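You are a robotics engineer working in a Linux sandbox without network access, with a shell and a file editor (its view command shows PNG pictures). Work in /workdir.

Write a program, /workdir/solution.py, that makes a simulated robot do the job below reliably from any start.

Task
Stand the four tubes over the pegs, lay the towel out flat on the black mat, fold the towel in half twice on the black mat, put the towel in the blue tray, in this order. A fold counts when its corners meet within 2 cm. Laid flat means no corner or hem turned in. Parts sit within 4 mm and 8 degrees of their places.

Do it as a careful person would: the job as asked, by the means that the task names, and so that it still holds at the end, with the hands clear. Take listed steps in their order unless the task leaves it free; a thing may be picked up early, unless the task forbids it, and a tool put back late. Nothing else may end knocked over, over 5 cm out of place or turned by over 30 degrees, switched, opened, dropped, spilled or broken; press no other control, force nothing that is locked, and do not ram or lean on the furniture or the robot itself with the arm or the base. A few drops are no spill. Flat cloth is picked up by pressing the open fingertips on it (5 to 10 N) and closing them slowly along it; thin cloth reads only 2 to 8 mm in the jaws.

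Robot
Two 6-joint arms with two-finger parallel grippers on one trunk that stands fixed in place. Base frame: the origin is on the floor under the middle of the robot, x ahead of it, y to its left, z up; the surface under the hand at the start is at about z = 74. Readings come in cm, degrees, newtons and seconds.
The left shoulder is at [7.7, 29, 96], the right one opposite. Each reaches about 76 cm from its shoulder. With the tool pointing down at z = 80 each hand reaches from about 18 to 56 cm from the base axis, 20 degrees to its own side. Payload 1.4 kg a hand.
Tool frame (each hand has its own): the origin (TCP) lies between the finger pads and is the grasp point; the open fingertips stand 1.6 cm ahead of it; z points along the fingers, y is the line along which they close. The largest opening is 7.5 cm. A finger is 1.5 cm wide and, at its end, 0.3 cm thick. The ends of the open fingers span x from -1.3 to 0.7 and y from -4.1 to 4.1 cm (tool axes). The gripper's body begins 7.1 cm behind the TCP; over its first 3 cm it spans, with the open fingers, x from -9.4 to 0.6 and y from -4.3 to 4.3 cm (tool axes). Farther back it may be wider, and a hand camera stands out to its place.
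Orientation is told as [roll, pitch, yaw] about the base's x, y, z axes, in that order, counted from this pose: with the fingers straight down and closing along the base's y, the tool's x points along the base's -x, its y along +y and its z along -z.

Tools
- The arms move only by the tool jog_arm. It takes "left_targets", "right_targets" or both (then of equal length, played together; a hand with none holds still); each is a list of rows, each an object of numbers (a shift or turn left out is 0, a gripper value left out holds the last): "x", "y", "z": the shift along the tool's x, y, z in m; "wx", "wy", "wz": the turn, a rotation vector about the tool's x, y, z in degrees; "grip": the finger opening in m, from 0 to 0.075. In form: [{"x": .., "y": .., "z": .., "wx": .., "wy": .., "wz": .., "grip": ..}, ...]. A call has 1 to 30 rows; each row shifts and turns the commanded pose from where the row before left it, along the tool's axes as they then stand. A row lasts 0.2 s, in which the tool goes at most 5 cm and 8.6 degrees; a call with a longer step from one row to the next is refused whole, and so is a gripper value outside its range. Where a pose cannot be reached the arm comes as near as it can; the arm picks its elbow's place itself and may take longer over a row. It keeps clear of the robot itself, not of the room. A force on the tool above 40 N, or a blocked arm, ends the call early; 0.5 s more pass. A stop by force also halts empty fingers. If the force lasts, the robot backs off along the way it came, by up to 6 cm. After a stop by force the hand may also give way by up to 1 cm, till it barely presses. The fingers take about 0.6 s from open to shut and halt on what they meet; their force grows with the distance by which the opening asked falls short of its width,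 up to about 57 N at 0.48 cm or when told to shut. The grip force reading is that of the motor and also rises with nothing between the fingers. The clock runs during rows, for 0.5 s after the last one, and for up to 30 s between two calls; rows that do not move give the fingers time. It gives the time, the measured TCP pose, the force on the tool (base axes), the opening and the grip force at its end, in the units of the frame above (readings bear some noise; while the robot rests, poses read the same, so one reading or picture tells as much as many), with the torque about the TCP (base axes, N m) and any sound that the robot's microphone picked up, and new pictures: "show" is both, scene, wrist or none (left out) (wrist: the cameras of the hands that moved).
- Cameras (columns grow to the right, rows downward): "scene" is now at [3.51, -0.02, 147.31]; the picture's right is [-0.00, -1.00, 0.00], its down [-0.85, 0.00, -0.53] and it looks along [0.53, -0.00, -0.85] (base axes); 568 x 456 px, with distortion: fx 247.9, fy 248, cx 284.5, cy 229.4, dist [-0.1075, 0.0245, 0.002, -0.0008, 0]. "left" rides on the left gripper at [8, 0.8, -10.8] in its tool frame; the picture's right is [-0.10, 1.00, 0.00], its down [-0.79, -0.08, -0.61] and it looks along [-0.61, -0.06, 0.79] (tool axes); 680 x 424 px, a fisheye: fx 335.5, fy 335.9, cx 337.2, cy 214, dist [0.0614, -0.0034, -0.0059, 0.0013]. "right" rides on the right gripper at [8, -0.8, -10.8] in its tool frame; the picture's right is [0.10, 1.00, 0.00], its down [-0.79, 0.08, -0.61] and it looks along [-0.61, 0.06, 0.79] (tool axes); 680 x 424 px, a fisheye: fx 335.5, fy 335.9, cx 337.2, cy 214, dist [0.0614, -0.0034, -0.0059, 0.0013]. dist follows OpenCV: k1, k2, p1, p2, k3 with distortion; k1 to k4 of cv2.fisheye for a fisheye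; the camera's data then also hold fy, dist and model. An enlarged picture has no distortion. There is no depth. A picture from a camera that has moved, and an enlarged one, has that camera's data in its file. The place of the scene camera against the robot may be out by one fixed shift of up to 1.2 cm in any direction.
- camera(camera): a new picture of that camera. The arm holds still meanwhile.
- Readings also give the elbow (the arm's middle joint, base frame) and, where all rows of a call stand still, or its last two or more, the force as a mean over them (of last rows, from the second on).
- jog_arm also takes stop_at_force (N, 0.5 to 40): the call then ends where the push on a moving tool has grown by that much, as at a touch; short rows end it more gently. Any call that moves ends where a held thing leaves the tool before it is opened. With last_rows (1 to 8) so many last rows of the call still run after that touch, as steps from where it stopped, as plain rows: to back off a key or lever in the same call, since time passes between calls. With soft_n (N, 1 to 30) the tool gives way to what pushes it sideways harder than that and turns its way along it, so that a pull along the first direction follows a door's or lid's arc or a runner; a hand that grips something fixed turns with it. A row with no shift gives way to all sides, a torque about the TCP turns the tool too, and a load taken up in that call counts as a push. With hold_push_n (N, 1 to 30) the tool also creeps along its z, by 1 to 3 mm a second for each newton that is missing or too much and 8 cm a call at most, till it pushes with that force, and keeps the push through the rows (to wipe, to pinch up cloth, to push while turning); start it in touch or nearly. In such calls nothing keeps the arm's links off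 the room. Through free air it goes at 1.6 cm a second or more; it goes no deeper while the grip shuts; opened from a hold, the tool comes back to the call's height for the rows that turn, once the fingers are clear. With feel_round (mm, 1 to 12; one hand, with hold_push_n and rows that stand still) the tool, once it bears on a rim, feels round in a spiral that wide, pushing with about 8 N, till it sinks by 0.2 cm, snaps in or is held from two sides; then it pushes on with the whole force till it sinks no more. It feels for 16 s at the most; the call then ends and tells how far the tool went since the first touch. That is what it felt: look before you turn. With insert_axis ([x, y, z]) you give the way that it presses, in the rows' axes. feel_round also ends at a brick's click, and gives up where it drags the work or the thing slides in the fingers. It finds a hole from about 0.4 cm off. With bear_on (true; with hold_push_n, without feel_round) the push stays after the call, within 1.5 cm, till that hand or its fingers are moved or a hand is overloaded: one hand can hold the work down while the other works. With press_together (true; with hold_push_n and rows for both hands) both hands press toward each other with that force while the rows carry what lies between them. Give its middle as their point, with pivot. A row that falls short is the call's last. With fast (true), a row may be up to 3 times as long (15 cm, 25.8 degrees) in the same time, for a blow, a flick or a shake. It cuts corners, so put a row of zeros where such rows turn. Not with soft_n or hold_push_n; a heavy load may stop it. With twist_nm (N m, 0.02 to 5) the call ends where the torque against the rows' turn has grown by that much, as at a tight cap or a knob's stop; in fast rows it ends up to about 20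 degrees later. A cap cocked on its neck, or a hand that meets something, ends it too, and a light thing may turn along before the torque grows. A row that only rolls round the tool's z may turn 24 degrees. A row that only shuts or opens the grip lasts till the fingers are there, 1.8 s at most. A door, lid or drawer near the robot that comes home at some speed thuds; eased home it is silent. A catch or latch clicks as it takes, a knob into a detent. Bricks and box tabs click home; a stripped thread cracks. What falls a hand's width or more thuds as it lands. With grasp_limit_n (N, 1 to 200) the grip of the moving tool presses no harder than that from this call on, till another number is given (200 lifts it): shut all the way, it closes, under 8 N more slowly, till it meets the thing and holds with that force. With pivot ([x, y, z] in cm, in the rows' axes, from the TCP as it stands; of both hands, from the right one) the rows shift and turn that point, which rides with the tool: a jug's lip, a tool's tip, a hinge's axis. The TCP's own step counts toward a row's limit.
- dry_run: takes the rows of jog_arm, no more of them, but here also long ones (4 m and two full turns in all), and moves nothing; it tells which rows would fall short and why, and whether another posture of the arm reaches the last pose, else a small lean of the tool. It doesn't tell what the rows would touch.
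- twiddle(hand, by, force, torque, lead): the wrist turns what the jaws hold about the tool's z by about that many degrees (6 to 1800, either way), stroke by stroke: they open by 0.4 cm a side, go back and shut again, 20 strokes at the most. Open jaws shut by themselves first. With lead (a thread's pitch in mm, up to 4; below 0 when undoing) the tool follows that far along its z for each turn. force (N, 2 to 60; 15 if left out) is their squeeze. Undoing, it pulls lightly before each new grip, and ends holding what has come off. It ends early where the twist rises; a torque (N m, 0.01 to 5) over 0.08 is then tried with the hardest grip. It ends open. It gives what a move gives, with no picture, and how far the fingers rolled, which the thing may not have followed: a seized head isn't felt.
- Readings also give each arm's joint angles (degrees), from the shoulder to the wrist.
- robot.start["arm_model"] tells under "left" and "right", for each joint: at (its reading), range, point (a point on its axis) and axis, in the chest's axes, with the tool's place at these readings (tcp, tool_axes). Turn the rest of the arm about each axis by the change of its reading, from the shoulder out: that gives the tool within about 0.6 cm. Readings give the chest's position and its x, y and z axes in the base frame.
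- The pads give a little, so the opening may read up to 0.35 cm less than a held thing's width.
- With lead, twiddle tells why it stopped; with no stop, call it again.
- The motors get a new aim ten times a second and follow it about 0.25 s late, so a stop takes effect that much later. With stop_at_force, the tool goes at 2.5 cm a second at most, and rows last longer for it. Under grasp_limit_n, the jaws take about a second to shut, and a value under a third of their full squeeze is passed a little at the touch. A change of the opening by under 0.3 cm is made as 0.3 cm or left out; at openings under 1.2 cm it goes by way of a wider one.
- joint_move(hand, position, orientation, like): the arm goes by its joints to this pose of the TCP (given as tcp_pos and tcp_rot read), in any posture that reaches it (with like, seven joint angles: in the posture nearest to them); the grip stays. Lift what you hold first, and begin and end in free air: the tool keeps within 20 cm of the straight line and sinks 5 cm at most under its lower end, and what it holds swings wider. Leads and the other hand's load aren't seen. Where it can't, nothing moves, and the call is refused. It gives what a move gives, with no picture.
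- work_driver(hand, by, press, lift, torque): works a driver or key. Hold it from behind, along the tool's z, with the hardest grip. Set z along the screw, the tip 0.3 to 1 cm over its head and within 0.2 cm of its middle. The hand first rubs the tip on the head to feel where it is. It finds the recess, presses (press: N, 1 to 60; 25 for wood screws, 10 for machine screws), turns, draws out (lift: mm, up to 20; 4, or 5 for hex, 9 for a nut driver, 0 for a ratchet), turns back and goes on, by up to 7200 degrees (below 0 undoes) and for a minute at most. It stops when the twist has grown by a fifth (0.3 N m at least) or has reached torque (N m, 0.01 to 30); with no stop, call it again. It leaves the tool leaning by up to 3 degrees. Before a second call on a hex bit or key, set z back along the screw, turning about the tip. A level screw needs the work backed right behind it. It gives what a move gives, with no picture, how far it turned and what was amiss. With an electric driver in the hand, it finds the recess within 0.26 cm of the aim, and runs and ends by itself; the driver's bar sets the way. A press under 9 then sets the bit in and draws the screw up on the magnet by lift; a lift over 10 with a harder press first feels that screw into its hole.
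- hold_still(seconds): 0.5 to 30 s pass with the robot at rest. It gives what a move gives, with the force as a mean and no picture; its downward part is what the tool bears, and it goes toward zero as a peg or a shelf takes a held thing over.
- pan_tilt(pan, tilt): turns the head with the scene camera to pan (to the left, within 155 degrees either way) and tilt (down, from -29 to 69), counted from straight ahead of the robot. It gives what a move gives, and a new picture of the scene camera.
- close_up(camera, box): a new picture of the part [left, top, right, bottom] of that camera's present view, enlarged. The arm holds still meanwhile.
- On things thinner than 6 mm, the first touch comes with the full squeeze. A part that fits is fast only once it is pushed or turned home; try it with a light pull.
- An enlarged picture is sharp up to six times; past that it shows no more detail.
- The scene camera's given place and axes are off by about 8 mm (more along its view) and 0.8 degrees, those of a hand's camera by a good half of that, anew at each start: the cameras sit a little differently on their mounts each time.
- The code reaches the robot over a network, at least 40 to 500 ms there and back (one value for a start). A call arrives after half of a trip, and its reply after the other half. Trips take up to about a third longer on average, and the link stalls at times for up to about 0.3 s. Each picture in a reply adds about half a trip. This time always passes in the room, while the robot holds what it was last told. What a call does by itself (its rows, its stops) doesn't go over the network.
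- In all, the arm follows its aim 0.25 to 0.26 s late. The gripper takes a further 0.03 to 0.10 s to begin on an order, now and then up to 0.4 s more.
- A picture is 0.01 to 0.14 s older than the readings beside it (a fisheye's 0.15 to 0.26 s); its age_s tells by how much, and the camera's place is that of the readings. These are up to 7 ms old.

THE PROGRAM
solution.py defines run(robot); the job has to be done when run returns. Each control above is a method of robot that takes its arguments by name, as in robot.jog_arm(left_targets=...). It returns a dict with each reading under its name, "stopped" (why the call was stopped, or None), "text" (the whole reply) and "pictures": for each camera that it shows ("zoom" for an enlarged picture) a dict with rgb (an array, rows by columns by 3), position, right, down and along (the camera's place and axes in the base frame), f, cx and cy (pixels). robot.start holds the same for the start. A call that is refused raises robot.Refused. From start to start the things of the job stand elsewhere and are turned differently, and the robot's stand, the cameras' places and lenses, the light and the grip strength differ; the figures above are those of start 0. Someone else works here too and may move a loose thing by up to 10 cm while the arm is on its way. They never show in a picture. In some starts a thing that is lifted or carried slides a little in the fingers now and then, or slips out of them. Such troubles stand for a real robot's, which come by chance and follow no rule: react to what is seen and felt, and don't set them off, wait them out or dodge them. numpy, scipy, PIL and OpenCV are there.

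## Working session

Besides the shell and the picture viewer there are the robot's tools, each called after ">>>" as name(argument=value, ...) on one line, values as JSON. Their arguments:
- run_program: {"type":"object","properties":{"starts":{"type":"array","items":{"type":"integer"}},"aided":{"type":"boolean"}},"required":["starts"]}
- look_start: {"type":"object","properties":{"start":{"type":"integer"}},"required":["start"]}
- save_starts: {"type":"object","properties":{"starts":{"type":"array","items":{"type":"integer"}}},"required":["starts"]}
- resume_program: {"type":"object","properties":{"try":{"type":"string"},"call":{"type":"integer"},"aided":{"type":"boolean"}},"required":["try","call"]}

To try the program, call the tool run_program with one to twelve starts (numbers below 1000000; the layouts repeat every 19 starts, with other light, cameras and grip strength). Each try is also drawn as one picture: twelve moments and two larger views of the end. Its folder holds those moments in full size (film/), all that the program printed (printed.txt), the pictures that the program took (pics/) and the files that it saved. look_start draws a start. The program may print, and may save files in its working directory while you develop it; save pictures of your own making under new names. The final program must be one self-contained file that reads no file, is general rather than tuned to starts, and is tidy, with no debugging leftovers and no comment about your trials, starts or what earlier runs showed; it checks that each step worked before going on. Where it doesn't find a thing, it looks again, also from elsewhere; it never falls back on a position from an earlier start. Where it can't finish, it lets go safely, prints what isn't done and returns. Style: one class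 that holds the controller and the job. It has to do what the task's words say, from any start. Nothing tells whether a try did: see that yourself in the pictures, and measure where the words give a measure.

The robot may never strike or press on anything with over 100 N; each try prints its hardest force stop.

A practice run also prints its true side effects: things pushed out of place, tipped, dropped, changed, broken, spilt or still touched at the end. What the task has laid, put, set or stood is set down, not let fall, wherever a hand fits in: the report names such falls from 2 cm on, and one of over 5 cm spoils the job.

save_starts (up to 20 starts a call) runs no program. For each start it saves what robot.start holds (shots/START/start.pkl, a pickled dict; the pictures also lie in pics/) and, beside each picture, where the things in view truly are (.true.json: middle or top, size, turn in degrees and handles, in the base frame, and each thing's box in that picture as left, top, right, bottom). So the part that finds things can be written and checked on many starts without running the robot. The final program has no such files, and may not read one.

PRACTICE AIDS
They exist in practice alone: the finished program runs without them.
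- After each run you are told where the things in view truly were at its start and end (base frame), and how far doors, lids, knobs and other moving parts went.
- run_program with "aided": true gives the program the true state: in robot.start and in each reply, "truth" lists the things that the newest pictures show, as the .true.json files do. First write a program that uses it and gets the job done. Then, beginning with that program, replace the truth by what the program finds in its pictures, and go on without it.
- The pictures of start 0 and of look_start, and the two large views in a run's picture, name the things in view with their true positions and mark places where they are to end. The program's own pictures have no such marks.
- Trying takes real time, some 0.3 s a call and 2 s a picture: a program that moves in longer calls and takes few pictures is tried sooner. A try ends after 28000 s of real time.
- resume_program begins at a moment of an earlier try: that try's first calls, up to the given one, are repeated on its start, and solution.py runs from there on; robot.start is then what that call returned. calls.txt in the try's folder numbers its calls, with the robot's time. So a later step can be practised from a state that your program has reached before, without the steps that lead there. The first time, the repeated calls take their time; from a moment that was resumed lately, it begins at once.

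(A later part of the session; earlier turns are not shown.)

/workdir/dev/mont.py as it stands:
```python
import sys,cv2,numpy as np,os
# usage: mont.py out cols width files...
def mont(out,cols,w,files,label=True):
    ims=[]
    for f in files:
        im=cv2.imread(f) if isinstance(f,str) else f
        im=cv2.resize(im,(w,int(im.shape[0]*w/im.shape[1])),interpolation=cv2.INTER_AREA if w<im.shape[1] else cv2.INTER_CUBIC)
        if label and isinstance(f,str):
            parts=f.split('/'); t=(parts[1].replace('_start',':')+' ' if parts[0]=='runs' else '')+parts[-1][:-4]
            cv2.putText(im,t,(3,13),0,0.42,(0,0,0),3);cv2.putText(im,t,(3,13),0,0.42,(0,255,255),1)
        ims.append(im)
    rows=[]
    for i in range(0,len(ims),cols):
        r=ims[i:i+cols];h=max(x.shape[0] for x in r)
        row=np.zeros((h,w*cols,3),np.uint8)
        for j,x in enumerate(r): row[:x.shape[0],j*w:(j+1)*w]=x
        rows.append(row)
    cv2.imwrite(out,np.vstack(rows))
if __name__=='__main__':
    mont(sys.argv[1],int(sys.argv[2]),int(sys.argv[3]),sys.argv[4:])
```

```bash
cd /workdir; cat dev/lib2.py dev/foldlib.py; cat dev/packs.py; cat dev/recs.py; ls runs | tail -30
```

```text
def tr(j,tag,pic=False,rel=None):
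    if pic: j.shot(np.array([[26,-22,74],[26,22,74],[50,-22,90],[50,22,90.]])+[0,j.mat[1],0],'raw'+tag)
    else: j.look('scene')
    C=j.corners_true()[0]; C=C if C is None else C[j.order]-(0 if rel is None else rel)
    j.log('TR',tag,None if C is None else C.round(1).tolist(),[(j.now[h+'_width']) for h in HANDS]); return C
def flat_of(run):
    import re,json
    L=open(f'/workdir/runs/{run}/log.txt').read().split('FLAT'); C=np.array(json.loads(L[1].split('\n')[0]))
    T=np.array(json.loads(re.findall(r'shot \S+ \w+ (\[\[.*\]\]) ',L[0])[-1])); return C,np.linalg.norm(C[:,None]-T,axis=2).argmin(1)
def flipped(j,F,d,tilt,yaw):
    return j.about(2,yaw)@j.turn(tilt*np.cross(d,UP))@F
def scoop_plan(j,h,c,d,c2,yaw,tilts=range(20,51,10),tilts2=range(0,51,10)):
    flip,lean,t1,t2=j.every((90,-90),range(-40,41,10),tilts,tilts2)
    R=lambda t:Rotation.from_rotvec(t[:,None]*np.cross(d,UP),degrees=True).as_matrix()
    F=j.axes(j.heading(d)+flip,lean); A=R(t1)@F; B=j.about(2,yaw)@R(-t2)@F
    ra=j.room(h,j.at_tip(c+1.5*UP+d,A)); rb=j.room(h,j.at_tip(c2+1.5*UP,B))
    cost=0.3*np.abs(lean)-0.3*t1-0.3*t2+40*np.maximum(ROOM-np.minimum(ra,rb),0); i=cost.argmin()
    j.log('SCOOP',h,flip[i],'lean',lean[i],'tilts',t1[i],t2[i],'rooms',ra[i].round(1),rb[i].round(1))
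    return F[i],t1[i],t2[i]
def scoop(j,h,c,d,F,tilt,w=3.5,under=0.8,force=4,out=1.2,rise=0.5):
    A=flipped(j,F,d,tilt,0); n=A[:,1]*np.sign(A[:,1]@d); base=np.r_[c[:2],MAT_Z+0.3*n[2]]
    at=lambda s,z=0,o=w:j.at_tip(base+s*d+z*UP+o/2*n,A)
    j.sweep({h:at(-out,7)},grip=w); j.move(h,at(-out,1.2),step=2.5); j.settle(h,within=0.25,tries=3)
    j.move(h,at(-out),step=0.7); j.follow({h:[j.goal[h]]},press=force); T=lambda p:((j.pose(h)[0]-p[0])@np.c_[d,np.cross(UP,d),UP]).round(2)
    a=T(at(-out)); j.look(h,[170,40,510,260])
    j.follow({h:[j.joints_for(h,at(s)) for s in np.linspace(-out,under,6)[1:]]},press=force); b=T(at(under)); j.look(h,[170,40,510,260])
    ws=np.r_[np.arange(w-0.5,0.8,-0.5),0,0]; P=[at(under+rise*(w-o)/2*n@d,rise*(w-o)/2*n[2],o) for o in np.maximum(ws,0.4)]
    j.follow({h:[j.joints_for(h,p) for p in P]},{h:ws}); j.tabs[h]=None
    j.log('SHUT',a,b,T(P[-1]),j.now[h+'_width'],j.now[h+'_gripper_force']); j.look(h,[170,40,510,260]); return j.tip(h)
def flip_over(j,h,start,end,d,F,t1,t2,yaw,bulge=6,pics=1,ref=None,lift=1.0):
    way=end-start; L=j.length(way)
    Q=[(start+s*way+lift*z*L*UP+bulge*np.interp(s,[0,.3,.75,1],[0,1,1,0])*AHEAD,flipped(j,F,d,t1-(t1+t2)*u,yaw*u)) for s,z,u in ((0.1,0.15,0.1),(0.3,0.34,0.35),(0.5,0.41,0.55),(0.75,0.28,0.85),(0.94,0.1,1),(1,0,1))]
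    if pics: j.lead_tips({h:Q[:3]},2); tr(j,'top',1,j.tip(h)); j.lead_tips({h:Q[3:]},2)
    else: j.lead_tips({h:Q},2)
    j.settle(h); j.log('TIP',j.tip(h)-end); tr(j,'end',pics,ref); j.look(h,[170,40,510,260])
def slip_out(j,h,out,w=2.0):
    p,F=j.aim(h); j.grip({h:w}); j.tabs.pop(h,None)
    j.move(h,(p+1.5*out-0.8*F[:,2],F),(p+3*out-2.5*F[:,2],F),step=1); j.move(h,(p+3*out-2.5*F[:,2]+6*UP,F)); j.park(h)
BOX=[230,70,450,220]
def pinch6(j,holds,force=10,pics=0):
    above=lambda z:{h:j.at_tip(H['tip']+z*UP,H['frame']) for h,H in holds.items()}; w=max(H['opening'] for H in holds.values())
    j.sweep(above(7),grip=w); j.glide({h:[p] for h,p in above(1.4).items()},step=2.5); j.settle(*holds,within=0.25,tries=3)
    j.glide({h:[p] for h,p in above(0).items()},step=0.7); j.follow({h:[j.goal[h]] for h in holds},press=force)
    ws=np.r_[np.arange(w-0.33,0.8,-0.33),0,0]
    for part in (np.array_split(ws,3) if pics else [ws]):
        if pics: j.look('left',BOX)
        try: j.send({h:[j.sent[h]]*len(part) for h in holds},dict.fromkeys(holds,part))
        except Blocked: j.log('SHUT alarm'); j.grip(dict.fromkeys(holds,part[-1]))
    j.tabs.update({h:H['tab'] for h,H in holds.items()})
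    for h,H in holds.items(): j.log('SHUT',j.tip(h)-H['tip'],j.now[h+'_width'],j.now[h+'_gripper_force'])
    j.glide({h:[j.at_tip(j.tip(h)+2*UP,H['frame'])] for h,H in holds.items()},step=1.5)
    if pics: j.look('left',BOX)
def fold1(j,C,inset=1.5,deep=2.5,w=3.5,tilt=30,short=1.8,low=0.8,pics=1,shape=FOLD,wipe=0.8):
    near,far=C[:2],C[2:]; toward,along=j.unit((near-far).sum(0)),j.unit(far[1]-far[0])
    holds={h:j.hold(h,c+(deep-1.3)*toward+inset*SIDE[h]*along,toward,opening=w) for h,c in zip(HANDS,far)}
    pinch6(j,holds,pics=pics); rel=np.r_[C[:2],C[:2]]; tr(j,'lift',0,np.array([j.tip(h) for h in HANDS*2]))
    apart=j.length(holds['left']['tip']-holds['right']['tip'])*j.unit(near[0]-near[1]); ways={}
    for h,H in holds.items():
        way=near.mean(0)+SIDE[h]*apart/2-short*toward-H['tip']
        ways[h]=[(H['tip']+s*way+max(z*j.length(way),low+0.5)*UP,j.turn(t*tilt*np.cross(UP,j.unit(way)))@H['frame']) for s,z,t in shape]
    if pics: j.lead_tips({h:W[:3] for h,W in ways.items()},2); j.look('left',BOX); j.lead_tips({h:W[3:] for h,W in ways.items()},2)
    else: j.lead_tips(ways,2)
    j.settle(*holds); tr(j,'end',0,rel); j.log('TIP',[j.tip(h)-c for h,c in zip(HANDS,near)],[j.pose(h)[1][:,2] for h in HANDS]); p=j.aim('left')
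    if pics: j.look('left',BOX); j.grip(dict.fromkeys(HANDS,1.5)); j.look('left',BOX); tr(j,'open',0,rel)
    j.let_go(dict.fromkeys(HANDS,toward),wipe); tr(j,'wiped',0,rel); j.see_towel(tag='fold1')
    if pics: j.sweep({'left':(p[0]+3*UP+3*toward,p[1])},grip=7); j.look('left',[200,40,480,230]); j.park('left')
def plan2(j,h,c,c2,offs=(45,30,15),t1s=(10,20)):
    along=j.unit(c2-c); sgn=np.sign(along[1]); ahead=np.cross(along,UP)*sgn
    off,flip,lean,t1,t2,slack=j.every(offs,(90,-90),range(-40,51,10),t1s,range(-20,51,10),(0,15,30))
    hd=j.heading(along)-sgn*off; d=j.level(hd); yaw=sgn*(2*off-slack)
    R=lambda t:Rotation.from_rotvec(t[:,None]*np.cross(d,UP),degrees=True).as_matrix()
    F=j.axes(hd+flip,lean); A=R(t1)@F; B=j.about(2,yaw)@R(-t2)@F
    ra=j.room(h,j.at_tip(c+0.6*UP+0.5*j.unit(ahead+along),A)); rb=j.room(h,j.at_tip(c2+1.3*UP+j.unit(ahead-along)*1.8,B))
    cost=0.3*np.abs(lean)+0.3*abs(t1-20)-0.3*t2+40*np.maximum(0.8-np.minimum(ra,rb),0)+0.3*slack+0.6*(45-off); i=cost.argmin()
    j.log('SCOOP',f'{h} {off[i]} {flip[i]:3d} L{lean[i]:3d} t{t1[i]}/{t2[i]:2d} s{slack[i]:2d} r{ra[i]:.1f}/{rb[i]:.1f}')
    return d[i],F[i],t1[i],t2[i],yaw[i]
def scoop2(j,h,c,d,F,tilt,w=3.8,out=1.0,end=1.4,force=2,pics=1):
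    A=flipped(j,F,d,tilt,0); n=A[:,1]*np.sign(A[:,1]@d); base=np.r_[c[:2],MAT_Z+0.3*n[2]]
    at=lambda s,z=0,o=w:j.at_tip(base+s*d+z*UP+o/2*n,A)
    j.sweep({h:at(-out,7)},grip=w); j.move(h,at(-out,1.2),step=2.5); j.settle(h,within=0.25,tries=3)
    j.move(h,at(-out),step=0.7); j.follow({h:[j.goal[h]]},press=force); T=lambda p:((j.pose(h)[0]-p[0])@np.c_[d,np.cross(UP,d),UP]).round(2)
    a=T(at(-out))
    if pics: j.look(h,BOX)
    ws=np.r_[np.arange(w-0.4,0.8,-0.4),0,0]; P=[at(-out+(out+end)*(w-o)/(w-0.4),0,o) for o in np.maximum(ws,0.4)]
    j.follow({h:[j.joints_for(h,p) for p in P]},{h:ws},press=force); j.tabs[h]=None
    j.log('SHUT',a,T(P[-1]),j.now[h+'_width'],j.now[h+'_gripper_force'])
    if pics: j.look(h,BOX)
    return j.tip(h)
def hold4(j,hand,c,inward,deep,out,dip,leans=(0,-10,10,-20,20,30)):
    flip,lean=j.every((90,-90),leans); hd=j.heading(inward); U=j.level(hd); w=deep+out
    F=j.turn(dip*np.cross(U,UP))@j.axes(hd+flip,lean)
    tip=np.r_[c[:2],MAT_Z+w/2*np.sin(np.radians(dip))]+(deep-w/2)*U
    room=j.room(hand,j.at_tip(tip,F)); i=np.argmin(0.3*np.abs(lean)-5*j.level(hd+flip)@j.level(j.bearing(hand,c))+40*np.maximum(0.8-room,0))
    j.log('SCOOP',hand,flip[i],lean[i],room[i].round(1))
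    return dict(tip=tip,frame=F[i],room=room[i],opening=w,inward=U,tab=None)
def probe2(j,h,H,force=8):
    pinch6(j,{h:H},force); j.look(h,BOX); j.move(h,j.at_tip(j.tip(h)+3*UP+H['inward'],H['frame'])); j.look(h,BOX); tr(j,'lift',0,j.tip(h))
    j.move(h,j.at_tip(H['tip']+1.2*UP+H['inward'],H['frame']),step=1.5); j.grip({h:2.5}); j.look(h,BOX); j.move(h,j.at_tip(j.tip(h)+8*UP,H['frame'])); j.park(h)

def ridge(j,h,spot,inward,deep=2.5):
    H=hold4(j,h,spot,inward,deep,1.0,1.5)
    above=lambda z:j.at_tip(H['tip']+z*UP,H['frame'])
    j.sweep({h:above(7)},grip=H['opening']); j.move(h,above(1.4),step=2.5); j.settle(h,within=0.25,tries=3); j.move(h,above(0),step=0.7); j.follow({h:[j.goal[h]]},press=10)
    ws=np.r_[np.arange(H['opening']-0.33,0.8,-0.33),0,0]
    try: j.send({h:[j.sent[h]]*len(ws)},{h:ws})
    except Blocked: j.log('SHUT alarm'); j.grip({h:0})
    j.log('SHUT',j.tip(h)-H['tip'],j.now[h+'_width']); p=j.tip(h); p[2]=MAT_Z
    j.move(h,j.at_tip(p+0.5*UP,H['frame']),step=1); j.grip({h:3}); j.move(h,j.at_tip(p+4*UP,H['frame']),step=2); j.look(h,BOX); j.move(h,j.at_tip(p+8*UP,H['frame'])); j.park(h)
def fold2(j,h,start,end,a=3,deep=3.3,bulge=5,short=2.6,tilt=10,wipe=1.0,dip=2,pics=1):
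    along=j.unit(end-start); ahead=np.cross(UP,along)*SIDE[h]
    H=hold4(j,h,start+a*ahead,along,deep,1.0,dip,leans=(10,0,20,30)); pinch6(j,{h:H},8,0); j.look(h,BOX); tr(j,'lift',0,j.tip(h))
    way=end+a*ahead-short*along-H['tip']; way[2]=0; L=j.length(way)
    P=[(H['tip']+s*way+max(z*L,1.4)*UP+bulge*np.interp(s,[0,.3,.75,1],[0,1,1,0])*ahead,j.turn(t*tilt*np.cross(UP,along))@H['frame']) for s,z,t in FOLD]
    j.lead_tips({h:P},2); j.settle(h); j.log('TIP',j.tip(h)-end); tr(j,'end',0,end); j.look(h,BOX)
    j.grip({h:1.5}); tr(j,'open',0,end); j.look(h,BOX)
    j.let_go({h:along},wipe); tr(j,'wiped',0,end); j.see_towel(tag='fold2')
def pinch7(j,holds,force=8,sweep=1.0,lift=2):
    above=lambda z,s=0:{h:j.at_tip(H['tip']+z*UP+s*H['inward'],H['frame']) for h,H in holds.items()}; w=max(H['opening'] for H in holds.values())
    j.sweep(above(7),grip=w); j.glide({h:[p] for h,p in above(1.4).items()},step=2.5); j.settle(*holds,within=0.25,tries=3)
    j.glide({h:[p] for h,p in above(0).items()},step=0.7); j.follow({h:[j.goal[h]] for h in holds},press=force)
    T=lambda h:((j.tip(h)-holds[h]['tip'])@np.c_[holds[h]['inward'],np.cross(UP,holds[h]['inward']),UP]).round(2); a={h:T(h) for h in holds}
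    ws=np.r_[np.arange(w-0.33,0.8,-0.33),0,0]
    try: j.follow({h:[j.joints_for(h,above(0,sweep*(w-max(x,0.3))/2)[h]) for x in ws] for h in holds},dict.fromkeys(holds,ws),press=force)
    except Blocked: j.log('SHUT alarm'); j.grip(dict.fromkeys(holds,0))
    j.tabs.update({h:H['tab'] for h,H in holds.items()})
    for h,H in holds.items(): j.log('SHUT',a[h],T(h),(w-.3)/2,j.now[h+'_width'],j.now[h+'_gripper_force'])
    if lift: j.glide({h:[j.at_tip(j.tip(h)+lift*UP,H['frame'])] for h,H in holds.items()},step=1.5)
def creases(j,plan):
    P=plan['grid'][plan['cloth']]; out=[]
    for s in (1,-1):
        Q=P[P[:,1]*s>(P[:,1]*s).max()-3]; x=np.percentile(Q[:,0],98); Q=P[abs(P[:,0]-x+1.2)<0.4]; out.append(np.r_[x,Q[np.argmax(Q[:,1]*s),1],MAT_Z])
    return out
def cone(j,h,a,b,ref,elev=25,yaw=0,inset=1.2,deep=2.4,slack=0.5,step=2,pics=1,short=2.4,stages=((20,40,60),(80,100),(120,140),(160,180))):
    along=j.unit(b-a); ahead=np.cross(along,UP)*np.sign(along[1]); H=hold4(j,h,a-inset*ahead,along,deep,0.8,2,leans=(20,10,30,0)); pinch7(j,{h:H},lift=0); tr(j,'shut',0,ref)
    s=np.r_[j.tip(h)[:2],MAT_Z]; e=b-inset*ahead-short*along; M=(a+b)/2; R=j.length(s-M)-slack; up=-np.cos(np.radians(elev))*ahead+np.sin(np.radians(elev))*UP
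    def at(t):
        c,sn=np.cos(np.radians(t)),np.sin(np.radians(t)); p=(s+e)/2+c*(s-e)/2+sn*(R*up+inset*ahead); p[2]=max(p[2],MAT_Z+1.4)
        return p,j.about(2,yaw*sn*np.sign(along[1]))@H['frame']
    for ts in stages:
        j.lead_tips({h:[at(t) for t in ts]},step)
        if pics: tr(j,str(ts[-1]),1,ref)
    j.settle(h); j.log('TIP',j.tip(h)-e); j.grip({h:1.5}); j.tabs.pop(h); j.move(h,(j.aim(h)[0]+8*UP,j.aim(h)[1])); j.park(h); tr(j,'open',0,ref); j.see_towel()

def pin2(j,h,spot,other,force=15,z=0.3):
    heading,lean=j.every(j.bearing(h,spot)+np.arange(-90,91,15),range(-10,21,10))
    frames,cost=j.axes(heading,lean),0.3*np.abs(lean)+0.1*np.abs(heading-heading.mean())
    i,room=j.best(h,[spot,spot+8*UP],frames,cost,other); F=frames[i]; j.log('SCOOP pin',heading[i].round(),lean[i],room.round(1))
    j.sweep({h:j.at_tip(spot+7*UP,F)},grip=0); j.move(h,j.at_tip(spot+2*UP,F),step=2.5); j.settle(h)
    j.move(h,j.at_tip(spot+z*UP,F),step=0.7); j.follow({h:[j.goal[h]]},press=force); j.log('DOWN pin',j.tip(h)-spot)
def shut(j,holds,force,share=0):
    above=lambda z:{h:j.at_tip(H['tip']+z*UP,H['frame']) for h,H in holds.items()}; w=max(H['opening'] for H in holds.values())
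    j.sweep(above(7),grip=w); j.glide({h:[p] for h,p in above(1.4).items()},step=2.5); j.settle(*holds,within=0.25,tries=3)
    j.glide({h:[p] for h,p in above(0).items()},step=0.7); j.follow({h:[j.goal[h]] for h in holds},press=force); a={h:j.tip(h)-H['tip'] for h,H in holds.items()}
    ws=np.r_[np.arange(w-0.33,0.8,-0.33),0,0]
    aims={}
    for h,H in holds.items():
        (p,F),pts,spins=j.chain(h,j.goal[h]); J=np.cross(spins,p+F@FINGERTIP-pts)[3:5,:2]; dq=np.zeros(6); dq[3:5]=np.degrees(np.linalg.solve(J.T,H['inward'][:2]))
        lead=np.where(np.abs(dq)>0.5,np.sign(dq)*FRICTION-j.lead[h],0)*(share>0)
        aims[h]=[j.sent[h]+lead+dq*share*(w-max(x,0.3))/2 for x in ws]; j.lead[h]=j.lead[h]+lead; j.goal[h]=j.goal[h]+dq*share*(w-.3)/2
    try: j.send(aims,dict.fromkeys(holds,ws))
    except Blocked: j.log('SHUT alarm'); j.grip(dict.fromkeys(holds,0))
    j.tabs.update({h:H['tab'] for h,H in holds.items()})
    for h,H in holds.items(): j.log('SHUT',(w-.3)/2,a[h],j.tip(h)-H['tip'],j.now[h+'_width'],j.now[h+'_gripper_force'])
def fold2b(j,start,end,ref,a=3,deep=3.8,out=0.8,dip=3,force=10,pin=15,where=17,bulge=5,short=3.6,tilt=20,wipe=1.0,h='right'):
    along=j.unit(end-start); ahead=np.cross(UP,along)*SIDE[h]; o=OTHER[h]
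    H=hold4(j,h,start+a*ahead,along,deep,out,dip,leans=(10,0,20,30))
    if pin: pin2(j,o,start+where*along+a*ahead,j.at_tip(H['tip'],H['frame']),pin); tr(j,'pin',0,ref)
    shut(j,{h:H},force); tr(j,'shut',0,ref); j.log('TIP',j.tip(h)-start); p=np.r_[j.tip(h)[:2],MAT_Z]
    if pin: j.log('DOWN pin',j.tip(o)-(start+where*along+a*ahead)); j.unpin(o)
    j.move(h,j.at_tip(p+2.5*UP+along,H['frame']),step=1.5); j.look(h,BOX); tr(j,'lift',0,j.tip(h))
    way=end+a*ahead-short*along-p; way[2]=0; L=j.length(way)
    P=[(p+s*way+max(z*L,1.4)*UP+bulge*np.interp(s,[0,.3,.75,1],[0,1,1,0])*ahead,j.turn(t*tilt*np.cross(UP,along))@H['frame']) for s,z,t in FOLD]
    j.lead_tips({h:P},2); j.settle(h); j.log('TIP',j.tip(h)-end,j.pose(h)[1][:,2]); tr(j,'end',0,end); j.look(h,BOX)
    j.let_go({h:along},wipe); tr(j,'wiped',0,end); j.see_towel(tag='fold2')
def flip2(j,start,end,ref,a=2.2,deep=4.2,out=0.8,dip=4.5,force=10,where=27,bulge=5,extra=0.7,tilt=20,h='right',shape=FOLD):
    along=j.unit(end-start); ahead=np.cross(UP,along)*SIDE[h]; o=OTHER[h]
    H=hold4(j,h,start+a*ahead,along,deep,out,dip,leans=(10,0,20,30))
    pin2(j,o,start+where*along+a*ahead,j.at_tip(H['tip'],H['frame']),12)
    shut(j,{h:H},force); p=np.r_[j.tip(h)[:2],MAT_Z]; tab=(p-start)@along+extra; j.log('TIP',j.tip(h)-start)
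    j.move(h,j.at_tip(p+1.5*UP+0.7*along,H['frame']),step=1); j.unpin(o); j.look(h,BOX); tr(j,'lift',0,j.tip(h))
< truncated lines 181-201 >
...rd))<1]; c=Q[np.argmin(Q@inward)]
    H=hold4(j,h,c,inward,deep,out,dip,leans=(0,-10,10,-20,20,30)); shut(j,{h:H},force); trd(j,'shut',A); j.look(h,BOX)
    p=np.r_[j.tip(h)[:2],MAT_Z]; L=size-2.3; F=j.turn(-dip*np.cross(inward,UP))@H['frame']
    j.lead_tips({h:[(p+s*L*inward+z*L*UP,F) for s,z in ((0.05,0.25),(0.3,0.65),(0.7,1),(0.9,1.3))]},2); trd(j,'up',A)
    if pics: j.shot(j.tip(h)+np.array([[-12,-12,0],[12,12,-20],[-12,12,-20],[12,-12,0.]]),'raw')
    R=j.about(2,yaw); d=R@inward; E=tray-(size/2-2.3+0.7)*d; G=lambda t:j.turn(t*np.cross(d,UP))@R@F
    j.lead_tips({h:[(E+(L+1.5)*d+(L+5)*UP,G(0.2*t2))]}); j.call('hold_still',seconds=0.7)
    j.lead_tips({h:[(E+s*L*d+(z*L+0.0)*UP,G(t*t2)) for s,z,t in ((1.05,1.05,0.3),(0.62,0.66,0.6),(0.3,0.35,0.9),(0.1,0.17,1),(0,0.08,1))]},2); j.log('TIP',j.tip(h)-E,j.pose(h)[1][:,2]); trd(j,'down',A)
    q,F=j.aim(h); j.grip({h:2.5}); j.tabs.pop(h); j.move(h,(q-3*F[:,2],F),step=1); j.move(h,(q-3*F[:,2]+6*UP,F))
    j.sweep({h:j.easy(h,tray+18*UP,j.axes(0,0),j.axes(0,0))},grip=7.5); j.call('hold_still',seconds=0.5); j.look(h,[120,0,560,330]); trd(j,'end',A); j.park(h)
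def draw_tray(j,A,deep=2.6,out=0.9,dip=7,force=6,pin=0,high=6,pics=1,tilt=0,share=0):
    T=j.truth('blue tray')[0]; tray=j.cal(T['centre']); tray[2]=74.4; yaw=T['yaw']+90; h='left'
    plan=j.see_towel(); P=plan['grid'][plan['cloth']]; lo,hi=np.percentile(P,(1,99),axis=0); mid=(lo+hi)/2; mid[2]=MAT_Z
    inward=-LEFT; Q=P[abs((P-mid)@AHEAD)<1]; c=Q[np.argmin(Q@inward)]
    H=hold4(j,h,c,inward,deep,out,dip,leans=(0,-10,10,-20,20,30))
    if pin: pin2(j,'right',mid-5.5*LEFT-2.5*AHEAD,j.at_tip(H['tip'],H['frame']),pin,0.6)
    if tilt: F=j.turn(-dip*np.cross(inward,UP))@H['frame']; scoop(j,h,c,inward,F,tilt,under=2.2,force=2,rise=0); G=flipped(j,F,inward,tilt,0)
    else: shut(j,{h:H},force,share); G=F=H['frame']
    trd(j,'shut',A); j.look(h,BOX); p=np.r_[j.tip(h)[:2],MAT_Z]; j.move(h,j.at_tip(p+1.8*UP,G),step=1)
    if pin: j.unpin('right')
    R=j.about(2,yaw); d=R@LEFT; E=tray+7.2*d; E0=tray-11*d
    j.lead_tips({h:[(p+3*LEFT+high*0.7*UP,G),(E0-4*d+high*UP,R@G)]},2); trd(j,'rim',A)
    j.lead_tips({h:[(E0+8*d+high*UP,R@G),(E-2*d+high*0.8*UP,R@F),(E+1.3*UP,R@F)]},2); j.log('TIP',j.tip(h)-E,j.pose(h)[1][:,2]); trd(j,'down',A)
    q,F=j.aim(h); j.grip({h:2.5}); j.tabs.pop(h); j.move(h,(q+3*UP,F),step=1); j.move(h,(q+8*UP,F))
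    j.sweep({h:j.easy(h,tray+18*UP,j.axes(0,0),j.axes(0,0))},grip=7.5); j.call('hold_still',seconds=0.5); j.look(h,[120,0,560,330]); trd(j,'end',A); j.park(h)
def tr(j,tag,pic=False,rel=None):
    if pic: j.shot(np.array([[26,-22,74],[26,22,74],[50,-22,90],[50,22,90.]])+[0,j.mat[1],0],'raw'+tag)
    else: j.look('scene')
    C=j.corners_true()[0]; C=C if C is None else C[j.order]-(0 if rel is None else rel)
    j.log('TR',tag,None if C is None else C.round(1).tolist(),[(j.now[h+'_width'],j.now[h+'_gripper_force']) for h in HANDS]); return C
def flat_of(run):
    import re,json
    L=open(f'/workdir/runs/{run}/log.txt').read().split('FLAT'); C=np.array(json.loads(L[1].split('\n')[0]))
    T=np.array(json.loads(re.findall(r'shot \S+ \w+ (\[\[.*\]\]) ',L[0])[-1])); return C,np.linalg.norm(C[:,None]-T,axis=2).argmin(1)
def drag(j,hand,spot,shift,force=3,z=0.3,lean=0,opening=0,head=None):
    hd=j.bearing(hand,spot) if head is None else head
    F=j.easy(hand,spot,j.axes(hd,lean),j.axes(hd,lean))[1]; spot=np.r_[spot[:2],MAT_Z]
    j.sweep({hand:j.at_tip(spot+7*UP,F)},grip=opening); j.move(hand,j.at_tip(spot+2.5*UP,F)); j.settle(hand)
    j.move(hand,j.at_tip(spot+z*UP,F),step=0.7); j.follow({hand:[j.goal[hand]]},press=force); a=j.tip(hand)
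    j.follow({hand:[j.joints_for(hand,j.at_tip(spot+z*UP+s*shift,F)) for s in np.linspace(0,1,6)[1:]]},press=force); b=j.tip(hand)
    j.log('DRAG',hand,a-spot,b-a,np.array(j.now[hand+'_contact_force']))
    j.move(hand,j.at_tip(b+3*UP,F),step=1); j.move(hand,j.at_tip(b+7*UP,F))
def pinch2(j,holds,force=10,wait=3):
    above=lambda z:{h:j.at_tip(H['tip']+z*UP,H['frame']) for h,H in holds.items()}
    j.sweep(above(7),grip=max(H['opening'] for H in holds.values())); j.glide({h:[p] for h,p in above(1.4).items()},step=2.5); j.settle(*holds,within=0.25,tries=3)
    j.glide({h:[p] for h,p in above(0).items()},step=0.7); j.follow({h:[j.goal[h]] for h in holds},press=force)
    W=lambda:[(j.now[h+'_width'],j.now[h+'_gripper_force']) for h in holds]
    for h,H in holds.items(): j.log('DOWN',j.tip(h)-H['tip'])
    j.squeeze(holds,7.5); j.grip(dict.fromkeys(holds,0)); a=W(); j.squeeze(holds,200); b=W(); j.call('hold_still',seconds=1); j.log('WIDTHS',a,b,W())
    j.tabs.update({h:H['tab'] for h,H in holds.items()})
    for h,H in holds.items(): j.log('SHUT',j.tip(h)-H['tip'])
    j.glide({h:[j.at_tip(j.tip(h)+2*UP,H['frame'])] for h,H in holds.items()},step=1.5)
def fold2(j,h,start,end,a=4,bulge=0,bite=1.9,opening=4.2,short=2.8,tilt=10,pin=True,shape=FOLD,wipe=1.1,pics=1,lift=1.0,step=2):
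    along=j.unit(end-start); ahead=np.cross(UP,along)*SIDE[h]; o=OTHER[h]
    H=j.hold(h,start+a*ahead+bite*along,along,opening=opening)
    if pin: j.pin(o,start+0.7*(end-start)+6*ahead,j.at_tip(H['tip'],H['frame']))
    pinch2(j,{h:H}); rel=lambda:j.tip(h)
    if pin: j.unpin(o)
    tr(j,'lift',0,j.tip(h)); j.look(h,[240,110,440,235])
    way=end+a*ahead-short*along-H['tip']; L=j.length(way)
    P=[(H['tip']+s*way+max(lift*z*L,1.6)*UP+bulge*np.interp(s,[0,.3,.75,1],[0,1,1,0])*ahead,j.turn(t*tilt*np.cross(UP,along))@H['frame']) for s,z,t in shape]
    if pics:
        j.lead_tips({h:P[:3]},step); tr(j,'top',1,j.tip(h)); j.lead_tips({h:P[3:-1]},step); tr(j,'low',1,j.tip(h)); j.lead_tips({h:P[-1:]},step)
    else: j.lead_tips({h:P},step)
    j.settle(h); tr(j,'end',0,j.tip(h)); j.log('TIP',j.tip(h)-end); tr(j,'end',0,end); j.look(h,[240,110,440,235])
    j.grip({h:1.5}); tr(j,'open',0,end); j.look(h,[240,110,440,235])
    j.let_go({h:along},wipe); tr(j,'wiped',0,end); j.see_towel(tag='fold2')
def hold3(j,hand,edge,inward,deep=2.2,out=0.9,dip=7,offs=(0,-10,10),other=None):
    off,flip,lean=j.every(offs,(90,-90),range(-30,61,10)); hd=j.heading(inward)+off; U=j.level(hd); w=deep+out
    F=Rotation.from_rotvec(dip*np.cross(U,UP),degrees=True).as_matrix()@j.axes(hd+flip,lean)
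    tips=np.r_[edge[:2],MAT_Z+w/2*np.sin(np.radians(dip))]+(deep-w/2)*U
    cost=0.3*np.abs(lean)+0.4*np.abs(off)-5*j.level(hd+flip)@j.level(j.bearing(hand,edge))
    i,room=j.best(hand,[tips,tips+7*UP],F,cost,other)
    return dict(tip=tips[i],frame=F[i],room=room,opening=w,inward=U[i],tab=None)
def pinch3(j,holds,force=7,sweep=1.0):
    above=lambda z:{h:j.at_tip(H['tip']+z*UP,H['frame']) for h,H in holds.items()}; w=max(H['opening'] for H in holds.values())
    j.sweep(above(7),grip=w); j.glide({h:[p] for h,p in above(1.8).items()},step=2.5); j.settle(*holds,within=0.25,tries=3)
    j.glide({h:[p] for h,p in above(0).items()},step=0.7); j.follow({h:[j.goal[h]] for h in holds},press=force)
    for h,H in holds.items(): j.log('DOWN',j.tip(h)-H['tip'])
    ws=np.r_[np.arange(w-0.35,0.8,-0.35),0,0,0]
    j.follow({h:[j.joints_for(h,j.at_tip(H['tip']+sweep*(w-max(x,0.5))/2*H['inward'],H['frame'])) for x in ws] for h,H in holds.items()},dict.fromkeys(holds,ws),press=force)
    j.tabs.update({h:H['tab'] for h,H in holds.items()})
    for h,H in holds.items(): j.log('SHUT',j.tip(h)-H['tip'],(w-.5)/2,j.now[h+'_width'],j.now[h+'_gripper_force']); H['tip']=H['tip']+sweep*(w-.5)/2*H['inward']
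    j.glide({h:[j.at_tip(j.tip(h)+2*UP,H['frame'])] for h,H in holds.items()},step=1.5)
def fold3(j,h,start,end,a=2.5,bulge=5,deep=2.6,dip=7,force=7,sweep=1.0,short=3,tilt=10,pin=True,shape=FOLD,wipe=1.1,step=2,stop=0):
    along=j.unit(end-start); ahead=np.cross(UP,along)*SIDE[h]; o=OTHER[h]
    H=hold3(j,h,start+a*ahead,along,deep,dip=dip)
    if pin: j.pin(o,start+0.7*(end-start)+6*ahead,j.at_tip(H['tip'],H['frame']))
    pinch3(j,{h:H},force,sweep)
    if pin: j.unpin(o)
    tr(j,'lift',0,j.tip(h)); j.look(h,[240,110,440,235])
    if stop: return
    way=end+a*ahead-short*along-H['tip']; way[2]=0; L=j.length(way)
    P=[(H['tip']+s*way+max(z*L,1.4)*UP+bulge*np.interp(s,[0,.3,.75,1],[0,1,1,0])*ahead,j.turn(t*tilt*np.cross(UP,along))@H['frame']) for s,z,t in shape]
    j.lead_tips({h:P},step)
    j.settle(h); j.log('TIP',j.tip(h)-end); tr(j,'end',0,end); j.look(h,[240,110,440,235])
    j.grip({h:1.5}); tr(j,'open',0,end)
    j.let_go({h:along},wipe); tr(j,'wiped',0,end); j.see_towel(tag='fold2')
def pinch4(j,h,edge,inward,deep,out,rise,force=10,still=1.0,cap=15):
    H=hold3(j,h,edge,inward,deep,out,dip=0); U=H['inward']; w0=deep+out; inner=np.r_[edge[:2],MAT_Z]+deep*U
    def at(w,z=0):
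        dip=min(np.degrees(np.arcsin(min(rise/max(w,.01),1))),cap); F=j.turn(dip*np.cross(U,UP))@H['frame']; w=max(w,0.5)
        return j.at_tip(inner-(w/2+(1-still)*(w0-w)/2)*U+(z+w/2*np.sin(np.radians(dip)))*UP,F)
    j.sweep({h:at(w0,7)},grip=w0); j.move(h,at(w0,1.8),step=2.5); j.settle(h,within=0.2,tries=3); j.move(h,at(w0,0),step=0.7); j.follow({h:[j.goal[h]]},press=force)
    T=lambda p:(j.tip(h)-p[0]-p[1]@FINGERTIP)@np.c_[U,UP]
    a=T(at(w0)); ws=np.r_[np.arange(w0-0.33,0.8,-0.33),0,0,0]
    j.follow({h:[j.joints_for(h,at(w)) for w in ws]},{h:ws},press=force); j.log('SHUT',a,T(at(0)),j.now[h+'_width'],j.now[h+'_gripper_force'])
    j.tabs[h]=None; H['tip']=np.r_[j.tip(h)[:2],MAT_Z]; j.move(h,j.at_tip(j.tip(h)+2*UP,H['frame']),step=1.5); return H
def probe(j,h,H):
    j.move(h,j.at_tip(H['tip']+5*UP+H['inward'],H['frame'])); j.look(h,[220,90,460,250]); tr(j,'lift',0,j.tip(h))
    j.move(h,j.at_tip(H['tip']+1.2*UP,H['frame']),step=1.5); j.let_go({h:-H['inward']},0.6)
def creases(j,plan):
    P=plan['grid'][plan['cloth']]; out=[]
    for s in (1,-1):
        Q=P[P[:,1]*s>(P[:,1]*s).max()-3]; x=np.percentile(Q[:,0],98); Q=P[abs(P[:,0]-x+1.2)<0.4]; out.append(np.r_[x,Q[np.argmax(Q[:,1]*s),1],MAT_Z])
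    return out
def pinch5(j,holds,force=8):
    above=lambda z:{h:j.at_tip(H['tip']+z*UP,H['frame']) for h,H in holds.items()}; w=max(H['opening'] for H in holds.values()); F=lambda:[np.array(j.now[h+'_contact_force']) for h in holds]
    j.sweep(above(7),grip=w); j.glide({h:[p] for h,p in above(1.4).items()},step=2.5); j.settle(*holds,within=0.25,tries=3); a=F()
    j.glide({h:[p] for h,p in above(0).items()},step=0.7); b=F(); j.follow({h:[j.goal[h]] for h in holds},press=force); j.log('DOWN',[j.tip(h)-H['tip'] for h,H in holds.items()],a,b,F())
    ws=np.r_[np.arange(w-0.33,0.8,-0.33),0,0]; j.send({h:[j.sent[h]]*len(ws) for h in holds},dict.fromkeys(holds,ws))
    j.tabs.update({h:H['tab'] for h,H in holds.items()})
    for h,H in holds.items(): j.log('SHUT',j.tip(h)-H['tip'],j.now[h+'_width'],j.now[h+'_gripper_force'],F())
    j.glide({h:[j.at_tip(j.tip(h)+2*UP,H['frame'])] for h,H in holds.items()},step=1.5)
def foldC(j,h,a,b,ref,inset=1.3,bulge=-6,lift=1,step=2,when=(0,.3,.75,1),shape=FOLD):
    along=j.unit(b-a); H=hold3(j,h,a-inset*AHEAD,along,2.6,0.8,dip=2); pinch5(j,{h:H}); way=b-inset*AHEAD-2.2*along-H['tip']; way[2]=0; L=j.length(way); j.look(h,[220,90,460,250])
    Q=[(H['tip']+s*way+max(lift*z*L,1.4)*UP+bulge*np.interp(s,when,[0,1,1,0])*AHEAD,j.turn(t*10*np.cross(UP,along))@H['frame']) for s,z,t in shape]
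    j.lead_tips({h:Q[:3]},step); tr(j,'top',1,ref); j.lead_tips({h:Q[3:4]},step); tr(j,'low',1,ref); j.lead_tips({h:Q[4:]},step); tr(j,'end',1,ref); j.let_go({h:along},1.1); tr(j,'wiped',0,ref); j.see_towel()
exec(open('/workdir/dev/off.py').read())
from recs import recs
# packs.py pattern tag cols width [names]
tag=sys.argv[2]; ims=[]
for n,d in recs(sys.argv[1]):
    if tag not in d or (len(sys.argv)>5 and n not in sys.argv[5].split(',')): continue
    x=d[tag]; v=view(x['run']+'/'+x['pic']); j=job(); j.mat=v['mat']; F=d['flat']['F']; 
    mid,half=((F[0]+F[1])/2+[6,0,0],(10,20)) if tag.startswith('fold1') else (F[1]+[6,7.5,0],(10,12.5))
    if tag.startswith('tray'): mid,half=x['p'],(11,13)
    CELL=0.05; rgb,grid=j.plan_view(v,mid,half,MAT_Z+0.6); im=np.clip(rgb[::-1,::-1,::-1]*(215/np.percentile(rgb,97)),0,255).astype(np.uint8).copy(); H,W=im.shape[:2]
    P=lambda p: ip((W-1-(p[1]-grid[0,0,1])/CELL,H-1-(p[0]-grid[0,0,0])/CELL))
    for i,p in enumerate([] if x['L'] is None else x['L']):
        q=j.at_height(v,j.project(v,p),MAT_Z+0.6); cv2.circle(im,P(q),4,(255,0,0),1); cv2.putText(im,str(i+1),tuple(np.add(P(q),(4,-4)).tolist()),0,0.7,(255,60,0),2)
    cv2.putText(im,n,(3,22),0,0.8,(0,255,255),2); ims.append(im)
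mont('pics/m.png',int(sys.argv[3]),int(sys.argv[4]),ims)
import sys,glob,json,re,numpy as np
def recs(pat):
    out=[]
    for r in sorted(glob.glob('/workdir/runs/'+pat)):
        d={}
        for l in open(r+'/log.txt'):
            if ' REC ' in l:
                x=json.loads(l.split(' REC ')[1]); x={k:(np.array(v,float) if isinstance(v,list) else v) for k,v in x.items()}; x['run']=r; x['call']=int(l[1:].split()[0]); d.setdefault(x['round'],{})[x['tag']]=x
        out+=[(r.split('start')[1]+'.'+str(k),v) for k,v in d.items()]
    return out
f=lambda v:'('+','.join(f'{x:4.1f}' for x in v)+')' if v is not None else 'None'
def pair(L): return np.linalg.norm(L[:,None]-L,axis=2).max()
if __name__=='__main__':
  RS=recs(sys.argv[1]); what=sys.argv[2] if len(sys.argv)>2 else '12t'
  if '1' in what:
    print('fold1: short | base moved L,R | true err L, R | measured L,R (vs base est)')
    for n,d in RS:
        if 'fold1' not in d: continue
        a,b=d['flat'],d['fold1']; L=b['L']; F=a['F']
        print(f"{n:5}",b['P']['short'],'near',f(F[0][:2]),'mv',f((L[3]-a['L'][3])),f((L[0]-a['L'][0])),'| err',f(L[2]-L[3]),f(L[1]-L[0]),'| meas',*[f((b[k]-F[i])[:2]) if b[k] is not None else None for i,k in enumerate(('TL','TR'))],round(b['area']))
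  if '2' in what:
    print('fold2: extra | L1 moved | L2-L1, L3-L1, L4-L1 | pair | meas')
    for n,d in RS:
        if 'fold2' not in d: continue
        a,b=d['fold1'],d['fold2']; L=b['L']
        print(f"{n:5}",b['P']['extra'],'mv',f((L[0]-a['L'][0])[:2]),'|',*[f(L[i]-L[0]) for i in (1,2,3)],f'| {pair(L):.1f} | meas',f((b['T']-d['flat']['F'][1])[:2]) if b['T'] is not None else None,round(b['area']))
  if 't' in what:
    print('tray: deep | change of L2-L1, L3-L1, L4-L1 | pair | L1 in tray | fit err')
    for n,d in RS:
        if 'tray' not in d or d['tray']['L'] is None: continue
        a,b=d['fold2'],d['tray']; L=b['L']; A=a['L']; t=b['true']
        print(f"{n:5}",b['P']['deep'],'|',*[f(L[i]-L[0]-A[i]+A[0]) for i in (1,2,3)],f'| {pair(A):.1f}->{pair(L):.1f} |',*([f((L[0]-t[:3])),f((b['p']-t[:3])[:2]),round(b['yaw']-t[3])] if t is not None else []),round(b['area']))
091_start45
092_start45
093_start45
094_start45
095_start45
096_start45
097_start45
098_start45
099_start45
100_start45
101_start45
102_start45
103_start45
104_start45
105_start45
106_start45
107_start45
108_start45
109_start57
109_start58
109_start59
109_start60
109_start61
109_start62
109_start63
109_start64
109_start65
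109_start66
109_start67
109_start68
```

```bash
cd /workdir; cat dev/off.py; sed -n 1,200p dev/e44.py 2>/dev/null | head -40; grep -n "def iron" -A14 dev/*.py | head -40; python3 dev/packs.py '109*' fold2 6 1800
```

```text
import sys,glob,json,os,pickle; sys.path.insert(0,'/workdir/dev'); os.chdir('/workdir')
from mont import mont
exec(''.join(open(f).read() for f in sorted(glob.glob('src/*.py'))))
np.set_printoptions(precision=2, suppress=True, linewidth=200)
class R_: start={}
def job(run=None,name='cal'):
    j=Job(R_())
    if run: j.__dict__.update(pickle.load(open(f'runs/{run}/state_{name}.pkl','rb')))
    return j
def view(f):
    f=f[:-4] if f.endswith(('.png','.pkl')) else f
    v=pickle.load(open(f+'.pkl','rb')); v['rgb']=cv2.imread(f+'.png')[:,:,::-1].copy(); v['name']=f
    if 'gain' not in v:
        o=sorted(glob.glob(os.path.dirname(f)+'/*_'+v['camera']+'.png'))
        if o:
            w=pickle.load(open(o[0][:-4]+'.pkl','rb')); w['rgb']=cv2.imread(o[0])[:,:,::-1]; v['gain']=GREY/job().own_grey(w)
        else: v['gain']=GREY/np.median(v['rgb'][v['rgb'].max(-1)<110],0)
    v['rgb']=(v['rgb']*v['gain']).astype(np.float32); return v
def truth(i):
    d={}
    for c in ['scene','left','right']:
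        for o in json.load(open(f'/workdir/shots/{i%19}/pics/000_{c}.true.json'))['things']:
            o=dict(o);o.pop('box',None); d[json.dumps(o)]=o
    T={}
    for o in d.values(): T.setdefault(o['name'],[]).append(o)
    return T
def bgr(v): return np.clip(v['rgb'][:,:,::-1],0,255).astype(np.uint8).copy()
def draw_plan(plan,corners=(),true=None,text=''):
    im=bgr(plan)[::-1,::-1].copy(); H,W=im.shape[:2]; P=lambda p: ip((W-1-(p[1]-plan['grid'][0,0,1])/CELL,H-1-(p[0]-plan['grid'][0,0,0])/CELL))
    cv2.drawContours(im,cv2.findContours(plan['cloth'][::-1,::-1].astype(np.uint8),cv2.RETR_LIST,cv2.CHAIN_APPROX_NONE)[0],-1,(0,160,0),1)
    for p in ([] if true is None else true): cv2.circle(im,P(p),4,(255,0,0),1)
    for c in corners:
        cv2.line(im,P(c['tip']),P(c['tip']+5*c['edges'][0]),(0,255,255),2); cv2.line(im,P(c['tip']),P(c['tip']+2.5*c['edges'][1]),(255,255,0),2)
        cv2.putText(im,f"{c['doubt']:.1f}/{c['missing']:.1f}",tuple(np.add(P(c['tip']),(-30,-6)).tolist()),0,0.5,(255,0,255),1)
    cv2.putText(im,text,(3,14),0,0.5,(0,255,255),1); return im
def ip(p): return tuple(int(round(float(x))) for x in p)
def release(j,style,outward):
    low=0.4
    if style=='A': return Job.let_go(j,outward)
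    if style=='B': return Job.let_go(j,{h:j.unit(o+0.7*SIDE[h]*LEFT) for h,o in outward.items()})
    if style=='C': return Job.let_go(j,{h:j.unit(o+0.5*SIDE[h]*LEFT) for h,o in outward.items()},0.0)
    if style in 'DE':
        # lower, open wide while moving outward so that the inner finger stays
        P={h:np.r_[j.tip(h)[:2],MAT_Z] for h in outward}; j.grip(dict.fromkeys(outward,1.2)); 
        for h in outward: j.tabs.pop(h)
        F={h:j.aim(h)[1] for h in outward}
        if style=='D':
            j.lead_tips({h:[(P[h]+6*UP-outward[h],F[h])] for h in outward}); j.park(*outward)
def main(j):
    j.restore('065_start45','flat'); styles={108:'ABCDABCD'}[j.run_no]
    for s in styles:
        plan=j.see_towel(); j.let_go=lambda o,low=0.4,s=s:release(j,s,o)
        try: j.lay_anew(plan,0)
        except Blocked as e: j.put_down()
        j.look('scene'); C,o=j.corners_true(); C=C[np.argsort(C[:,0])]; N=C[:2][np.argsort(-C[:2,1])]; Fa=C[2:][np.argsort(-C[2:,1])]
        j.log('TR',s,o,'near',N.round(1).tolist(),'far',Fa.round(1).tolist())
    j.see_towel()
dev/e40.py:181:def iron(j,h,spot,out,w=6,dip=3,force=10,share=0.5,z=0.6):
dev/e40.py-182-    flip,lean=j.every((90,-90),range(-20,31,10)); hd=j.heading(out); F=j.turn(dip*np.cross(out,UP))@j.axes(hd+flip,lean); spot=np.r_[spot[:2],MAT_Z+z]
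dev/e40.py-183-    i,room=j.best(h,[spot,spot+3*out,spot+7*UP],F,np.abs(lean)); F=F[i]; n=F[:,1]*np.sign(F[:,1]@out)
dev/e40.py-184-    j.sweep({h:j.at_tip(spot+7*UP,F)},grip=1.0); j.move(h,j.at_tip(spot+2.5*UP,F),step=2.5); j.settle(h); j.move(h,j.at_tip(spot,F),step=0.7); j.follow({h:[j.goal[h]]},press=force); a=j.tip(h)-spot
dev/e40.py-185-    ws=np.arange(1.5,w+.1,0.5); lead=j.sent[h]-j.goal[h]; Q=[j.joints_for(h,j.at_tip(spot+share*(x-1)/2*n,F)) for x in ws]; j.send({h:[q+lead for q in Q]},{h:ws}); j.goal[h]=Q[-1]
dev/e40.py-186-    j.log('DRAG',room.round(1),a,j.tip(h)-spot,(w-1)/2,j.pose(h)[1][:,1]); j.look(h,[170,40,510,260]); p=j.tip(h)
dev/e40.py-187-    j.move(h,j.at_tip(p+2*UP,F),step=1); j.move(h,j.at_tip(p+7*UP,F))
dev/e40.py-188-def main(j):
dev/e40.py-189-    run='065_start45'; j.restore(run,'fold1'); C,j.order=flat_of(run); A=tr(j,'start'); B=A.copy(); B[:,2]=MAT_Z; k=j.run_no-98; h='right'
dev/e40.py-190-    base,along,ahead=flip2(j,B[1],B[0],A,a=[2.2,2.2,1.3][k]); end=B[0]
dev/e40.py-191-    j.grip({h:1.5})
dev/e40.py-192-    if k in (0,2):
dev/e40.py-193-        strokes(j,h,base,along,((0.2,1.9),(1.5,1.9),(2.5,1.6),(3.6,1.4),(3.8,4))); tr(j,'turned',0,end); j.look(h,BOX)
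dev/e40.py-194-        strokes(j,h,base,along,((0.5,4),(0.8,1.4),(2,1.1),(3.6,1.0),(3.8,4))); tr(j,'again',0,end); j.look(h,BOX); strokes(j,h,base,along,((2,10),),3); j.park(h)
dev/e40.py-195-    else:
--
dev/e41.py:181:def iron(j,h,spot,out,w=6,dip=3,force=10,share=0.5,z=0.6):
dev/e41.py-182-    flip,lean=j.every((90,-90),range(-20,31,10)); hd=j.heading(out); F=j.turn(dip*np.cross(out,UP))@j.axes(hd+flip,lean); spot=np.r_[spot[:2],MAT_Z+z]
dev/e41.py-183-    i,room=j.best(h,[spot,spot+3*out,spot+7*UP],F,np.abs(lean)); F=F[i]; n=F[:,1]*np.sign(F[:,1]@out)
dev/e41.py-184-    j.sweep({h:j.at_tip(spot+7*UP,F)},grip=1.0); j.move(h,j.at_tip(spot+2.5*UP,F),step=2.5); j.settle(h); j.move(h,j.at_tip(spot,F),step=0.7); j.follow({h:[j.goal[h]]},press=force); a=j.tip(h)-spot
dev/e41.py-185-    ws=np.arange(1.5,w+.1,0.5); lead=j.sent[h]-j.goal[h]; Q=[j.joints_for(h,j.at_tip(spot+share*(x-1)/2*n,F)) for x in ws]; j.send({h:[q+lead for q in Q]},{h:ws}); j.goal[h]=Q[-1]
dev/e41.py-186-    j.log('DRAG',room.round(1),a,j.tip(h)-spot,(w-1)/2,j.pose(h)[1][:,1]); j.look(h,[170,40,510,260]); p=j.tip(h)
dev/e41.py-187-    j.move(h,j.at_tip(p+2*UP,F),step=1); j.move(h,j.at_tip(p+7*UP,F))
dev/e41.py-188-def trd(j,tag,ref):
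dev/e41.py-189-    j.look('scene'); C=j.corners_true()[0]
dev/e41.py-190-    if C is None: j.look('left'); C=j.corners_true()[0]
dev/e41.py-191-    if C is None: return j.log('TR',tag,None)
dev/e41.py-192-    C=C[j.order]; j.log('TR',tag,C[0].round(1).tolist(),(C-C[0]-(ref-ref[0]))[[2,3,1]].round(1).tolist(),'pair',np.linalg.norm(C[:,None]-C,axis=2).max().round(2),j.now['left_width'])
dev/e41.py-193-def to_tray(j,A,edge='roll',deep=3.0,out=1.0,dip=7,force=8,t2=45,pin=0,pics=1):
dev/e41.py-194-    T=j.truth('blue tray')[0]; tray=j.cal(T['centre']); tray[2]=74.4; yaw=T['yaw']+90; h='left'
dev/e41.py-195-    plan=j.see_towel(); P=plan['grid'][plan['cloth']]; lo,hi=np.percentile(P,(1,99),axis=0); mid=(lo+hi)/2
--
dev/e42.py:181:def iron(j,h,spot,out,w=6,dip=3,force=10,share=0.5,z=0.6):
dev/e42.py-182-    flip,lean=j.every((90,-90),range(-20,31,10)); hd=j.heading(out); F=j.turn(dip*np.cross(out,UP))@j.axes(hd+flip,lean); spot=np.r_[spot[:2],MAT_Z+z]
dev/e42.py-183-    i,room=j.best(h,[spot,spot+3*out,spot+7*UP],F,np.abs(lean)); F=F[i]; n=F[:,1]*np.sign(F[:,1]@out)
dev/e42.py-184-    j.sweep({h:j.at_tip(spot+7*UP,F)},grip=1.0); j.move(h,j.at_tip(spot+2.5*UP,F),step=2.5); j.settle(h); j.move(h,j.at_tip(spot,F),step=0.7); j.follow({h:[j.goal[h]]},press=force); a=j.tip(h)-spot
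dev/e42.py-185-    ws=np.arange(1.5,w+.1,0.5); lead=j.sent[h]-j.goal[h]; Q=[j.joints_for(h,j.at_tip(spot+share*(x-1)/2*n,F)) for x in ws]; j.send({h:[q+lead for q in Q]},{h:ws}); j.goal[h]=Q[-1]
dev/e42.py-186-    j.log('DRAG',room.round(1),a,j.tip(h)-spot,(w-1)/2,j.pose(h)[1][:,1]); j.look(h,[170,40,510,260]); p=j.tip(h)
dev/e42.py-187-    j.move(h,j.at_tip(p+2*UP,F),step=1); j.move(h,j.at_tip(p+7*UP,F))
dev/e42.py-188-def trd(j,tag,ref):
```

View /workdir/pics/m.png

```text
read_image /workdir/pics/m.png failed: ret.returncode=1, ret.stderr=b'convert: the picture is 10800x4320 pixels; each side may be at most 4096\n'
```

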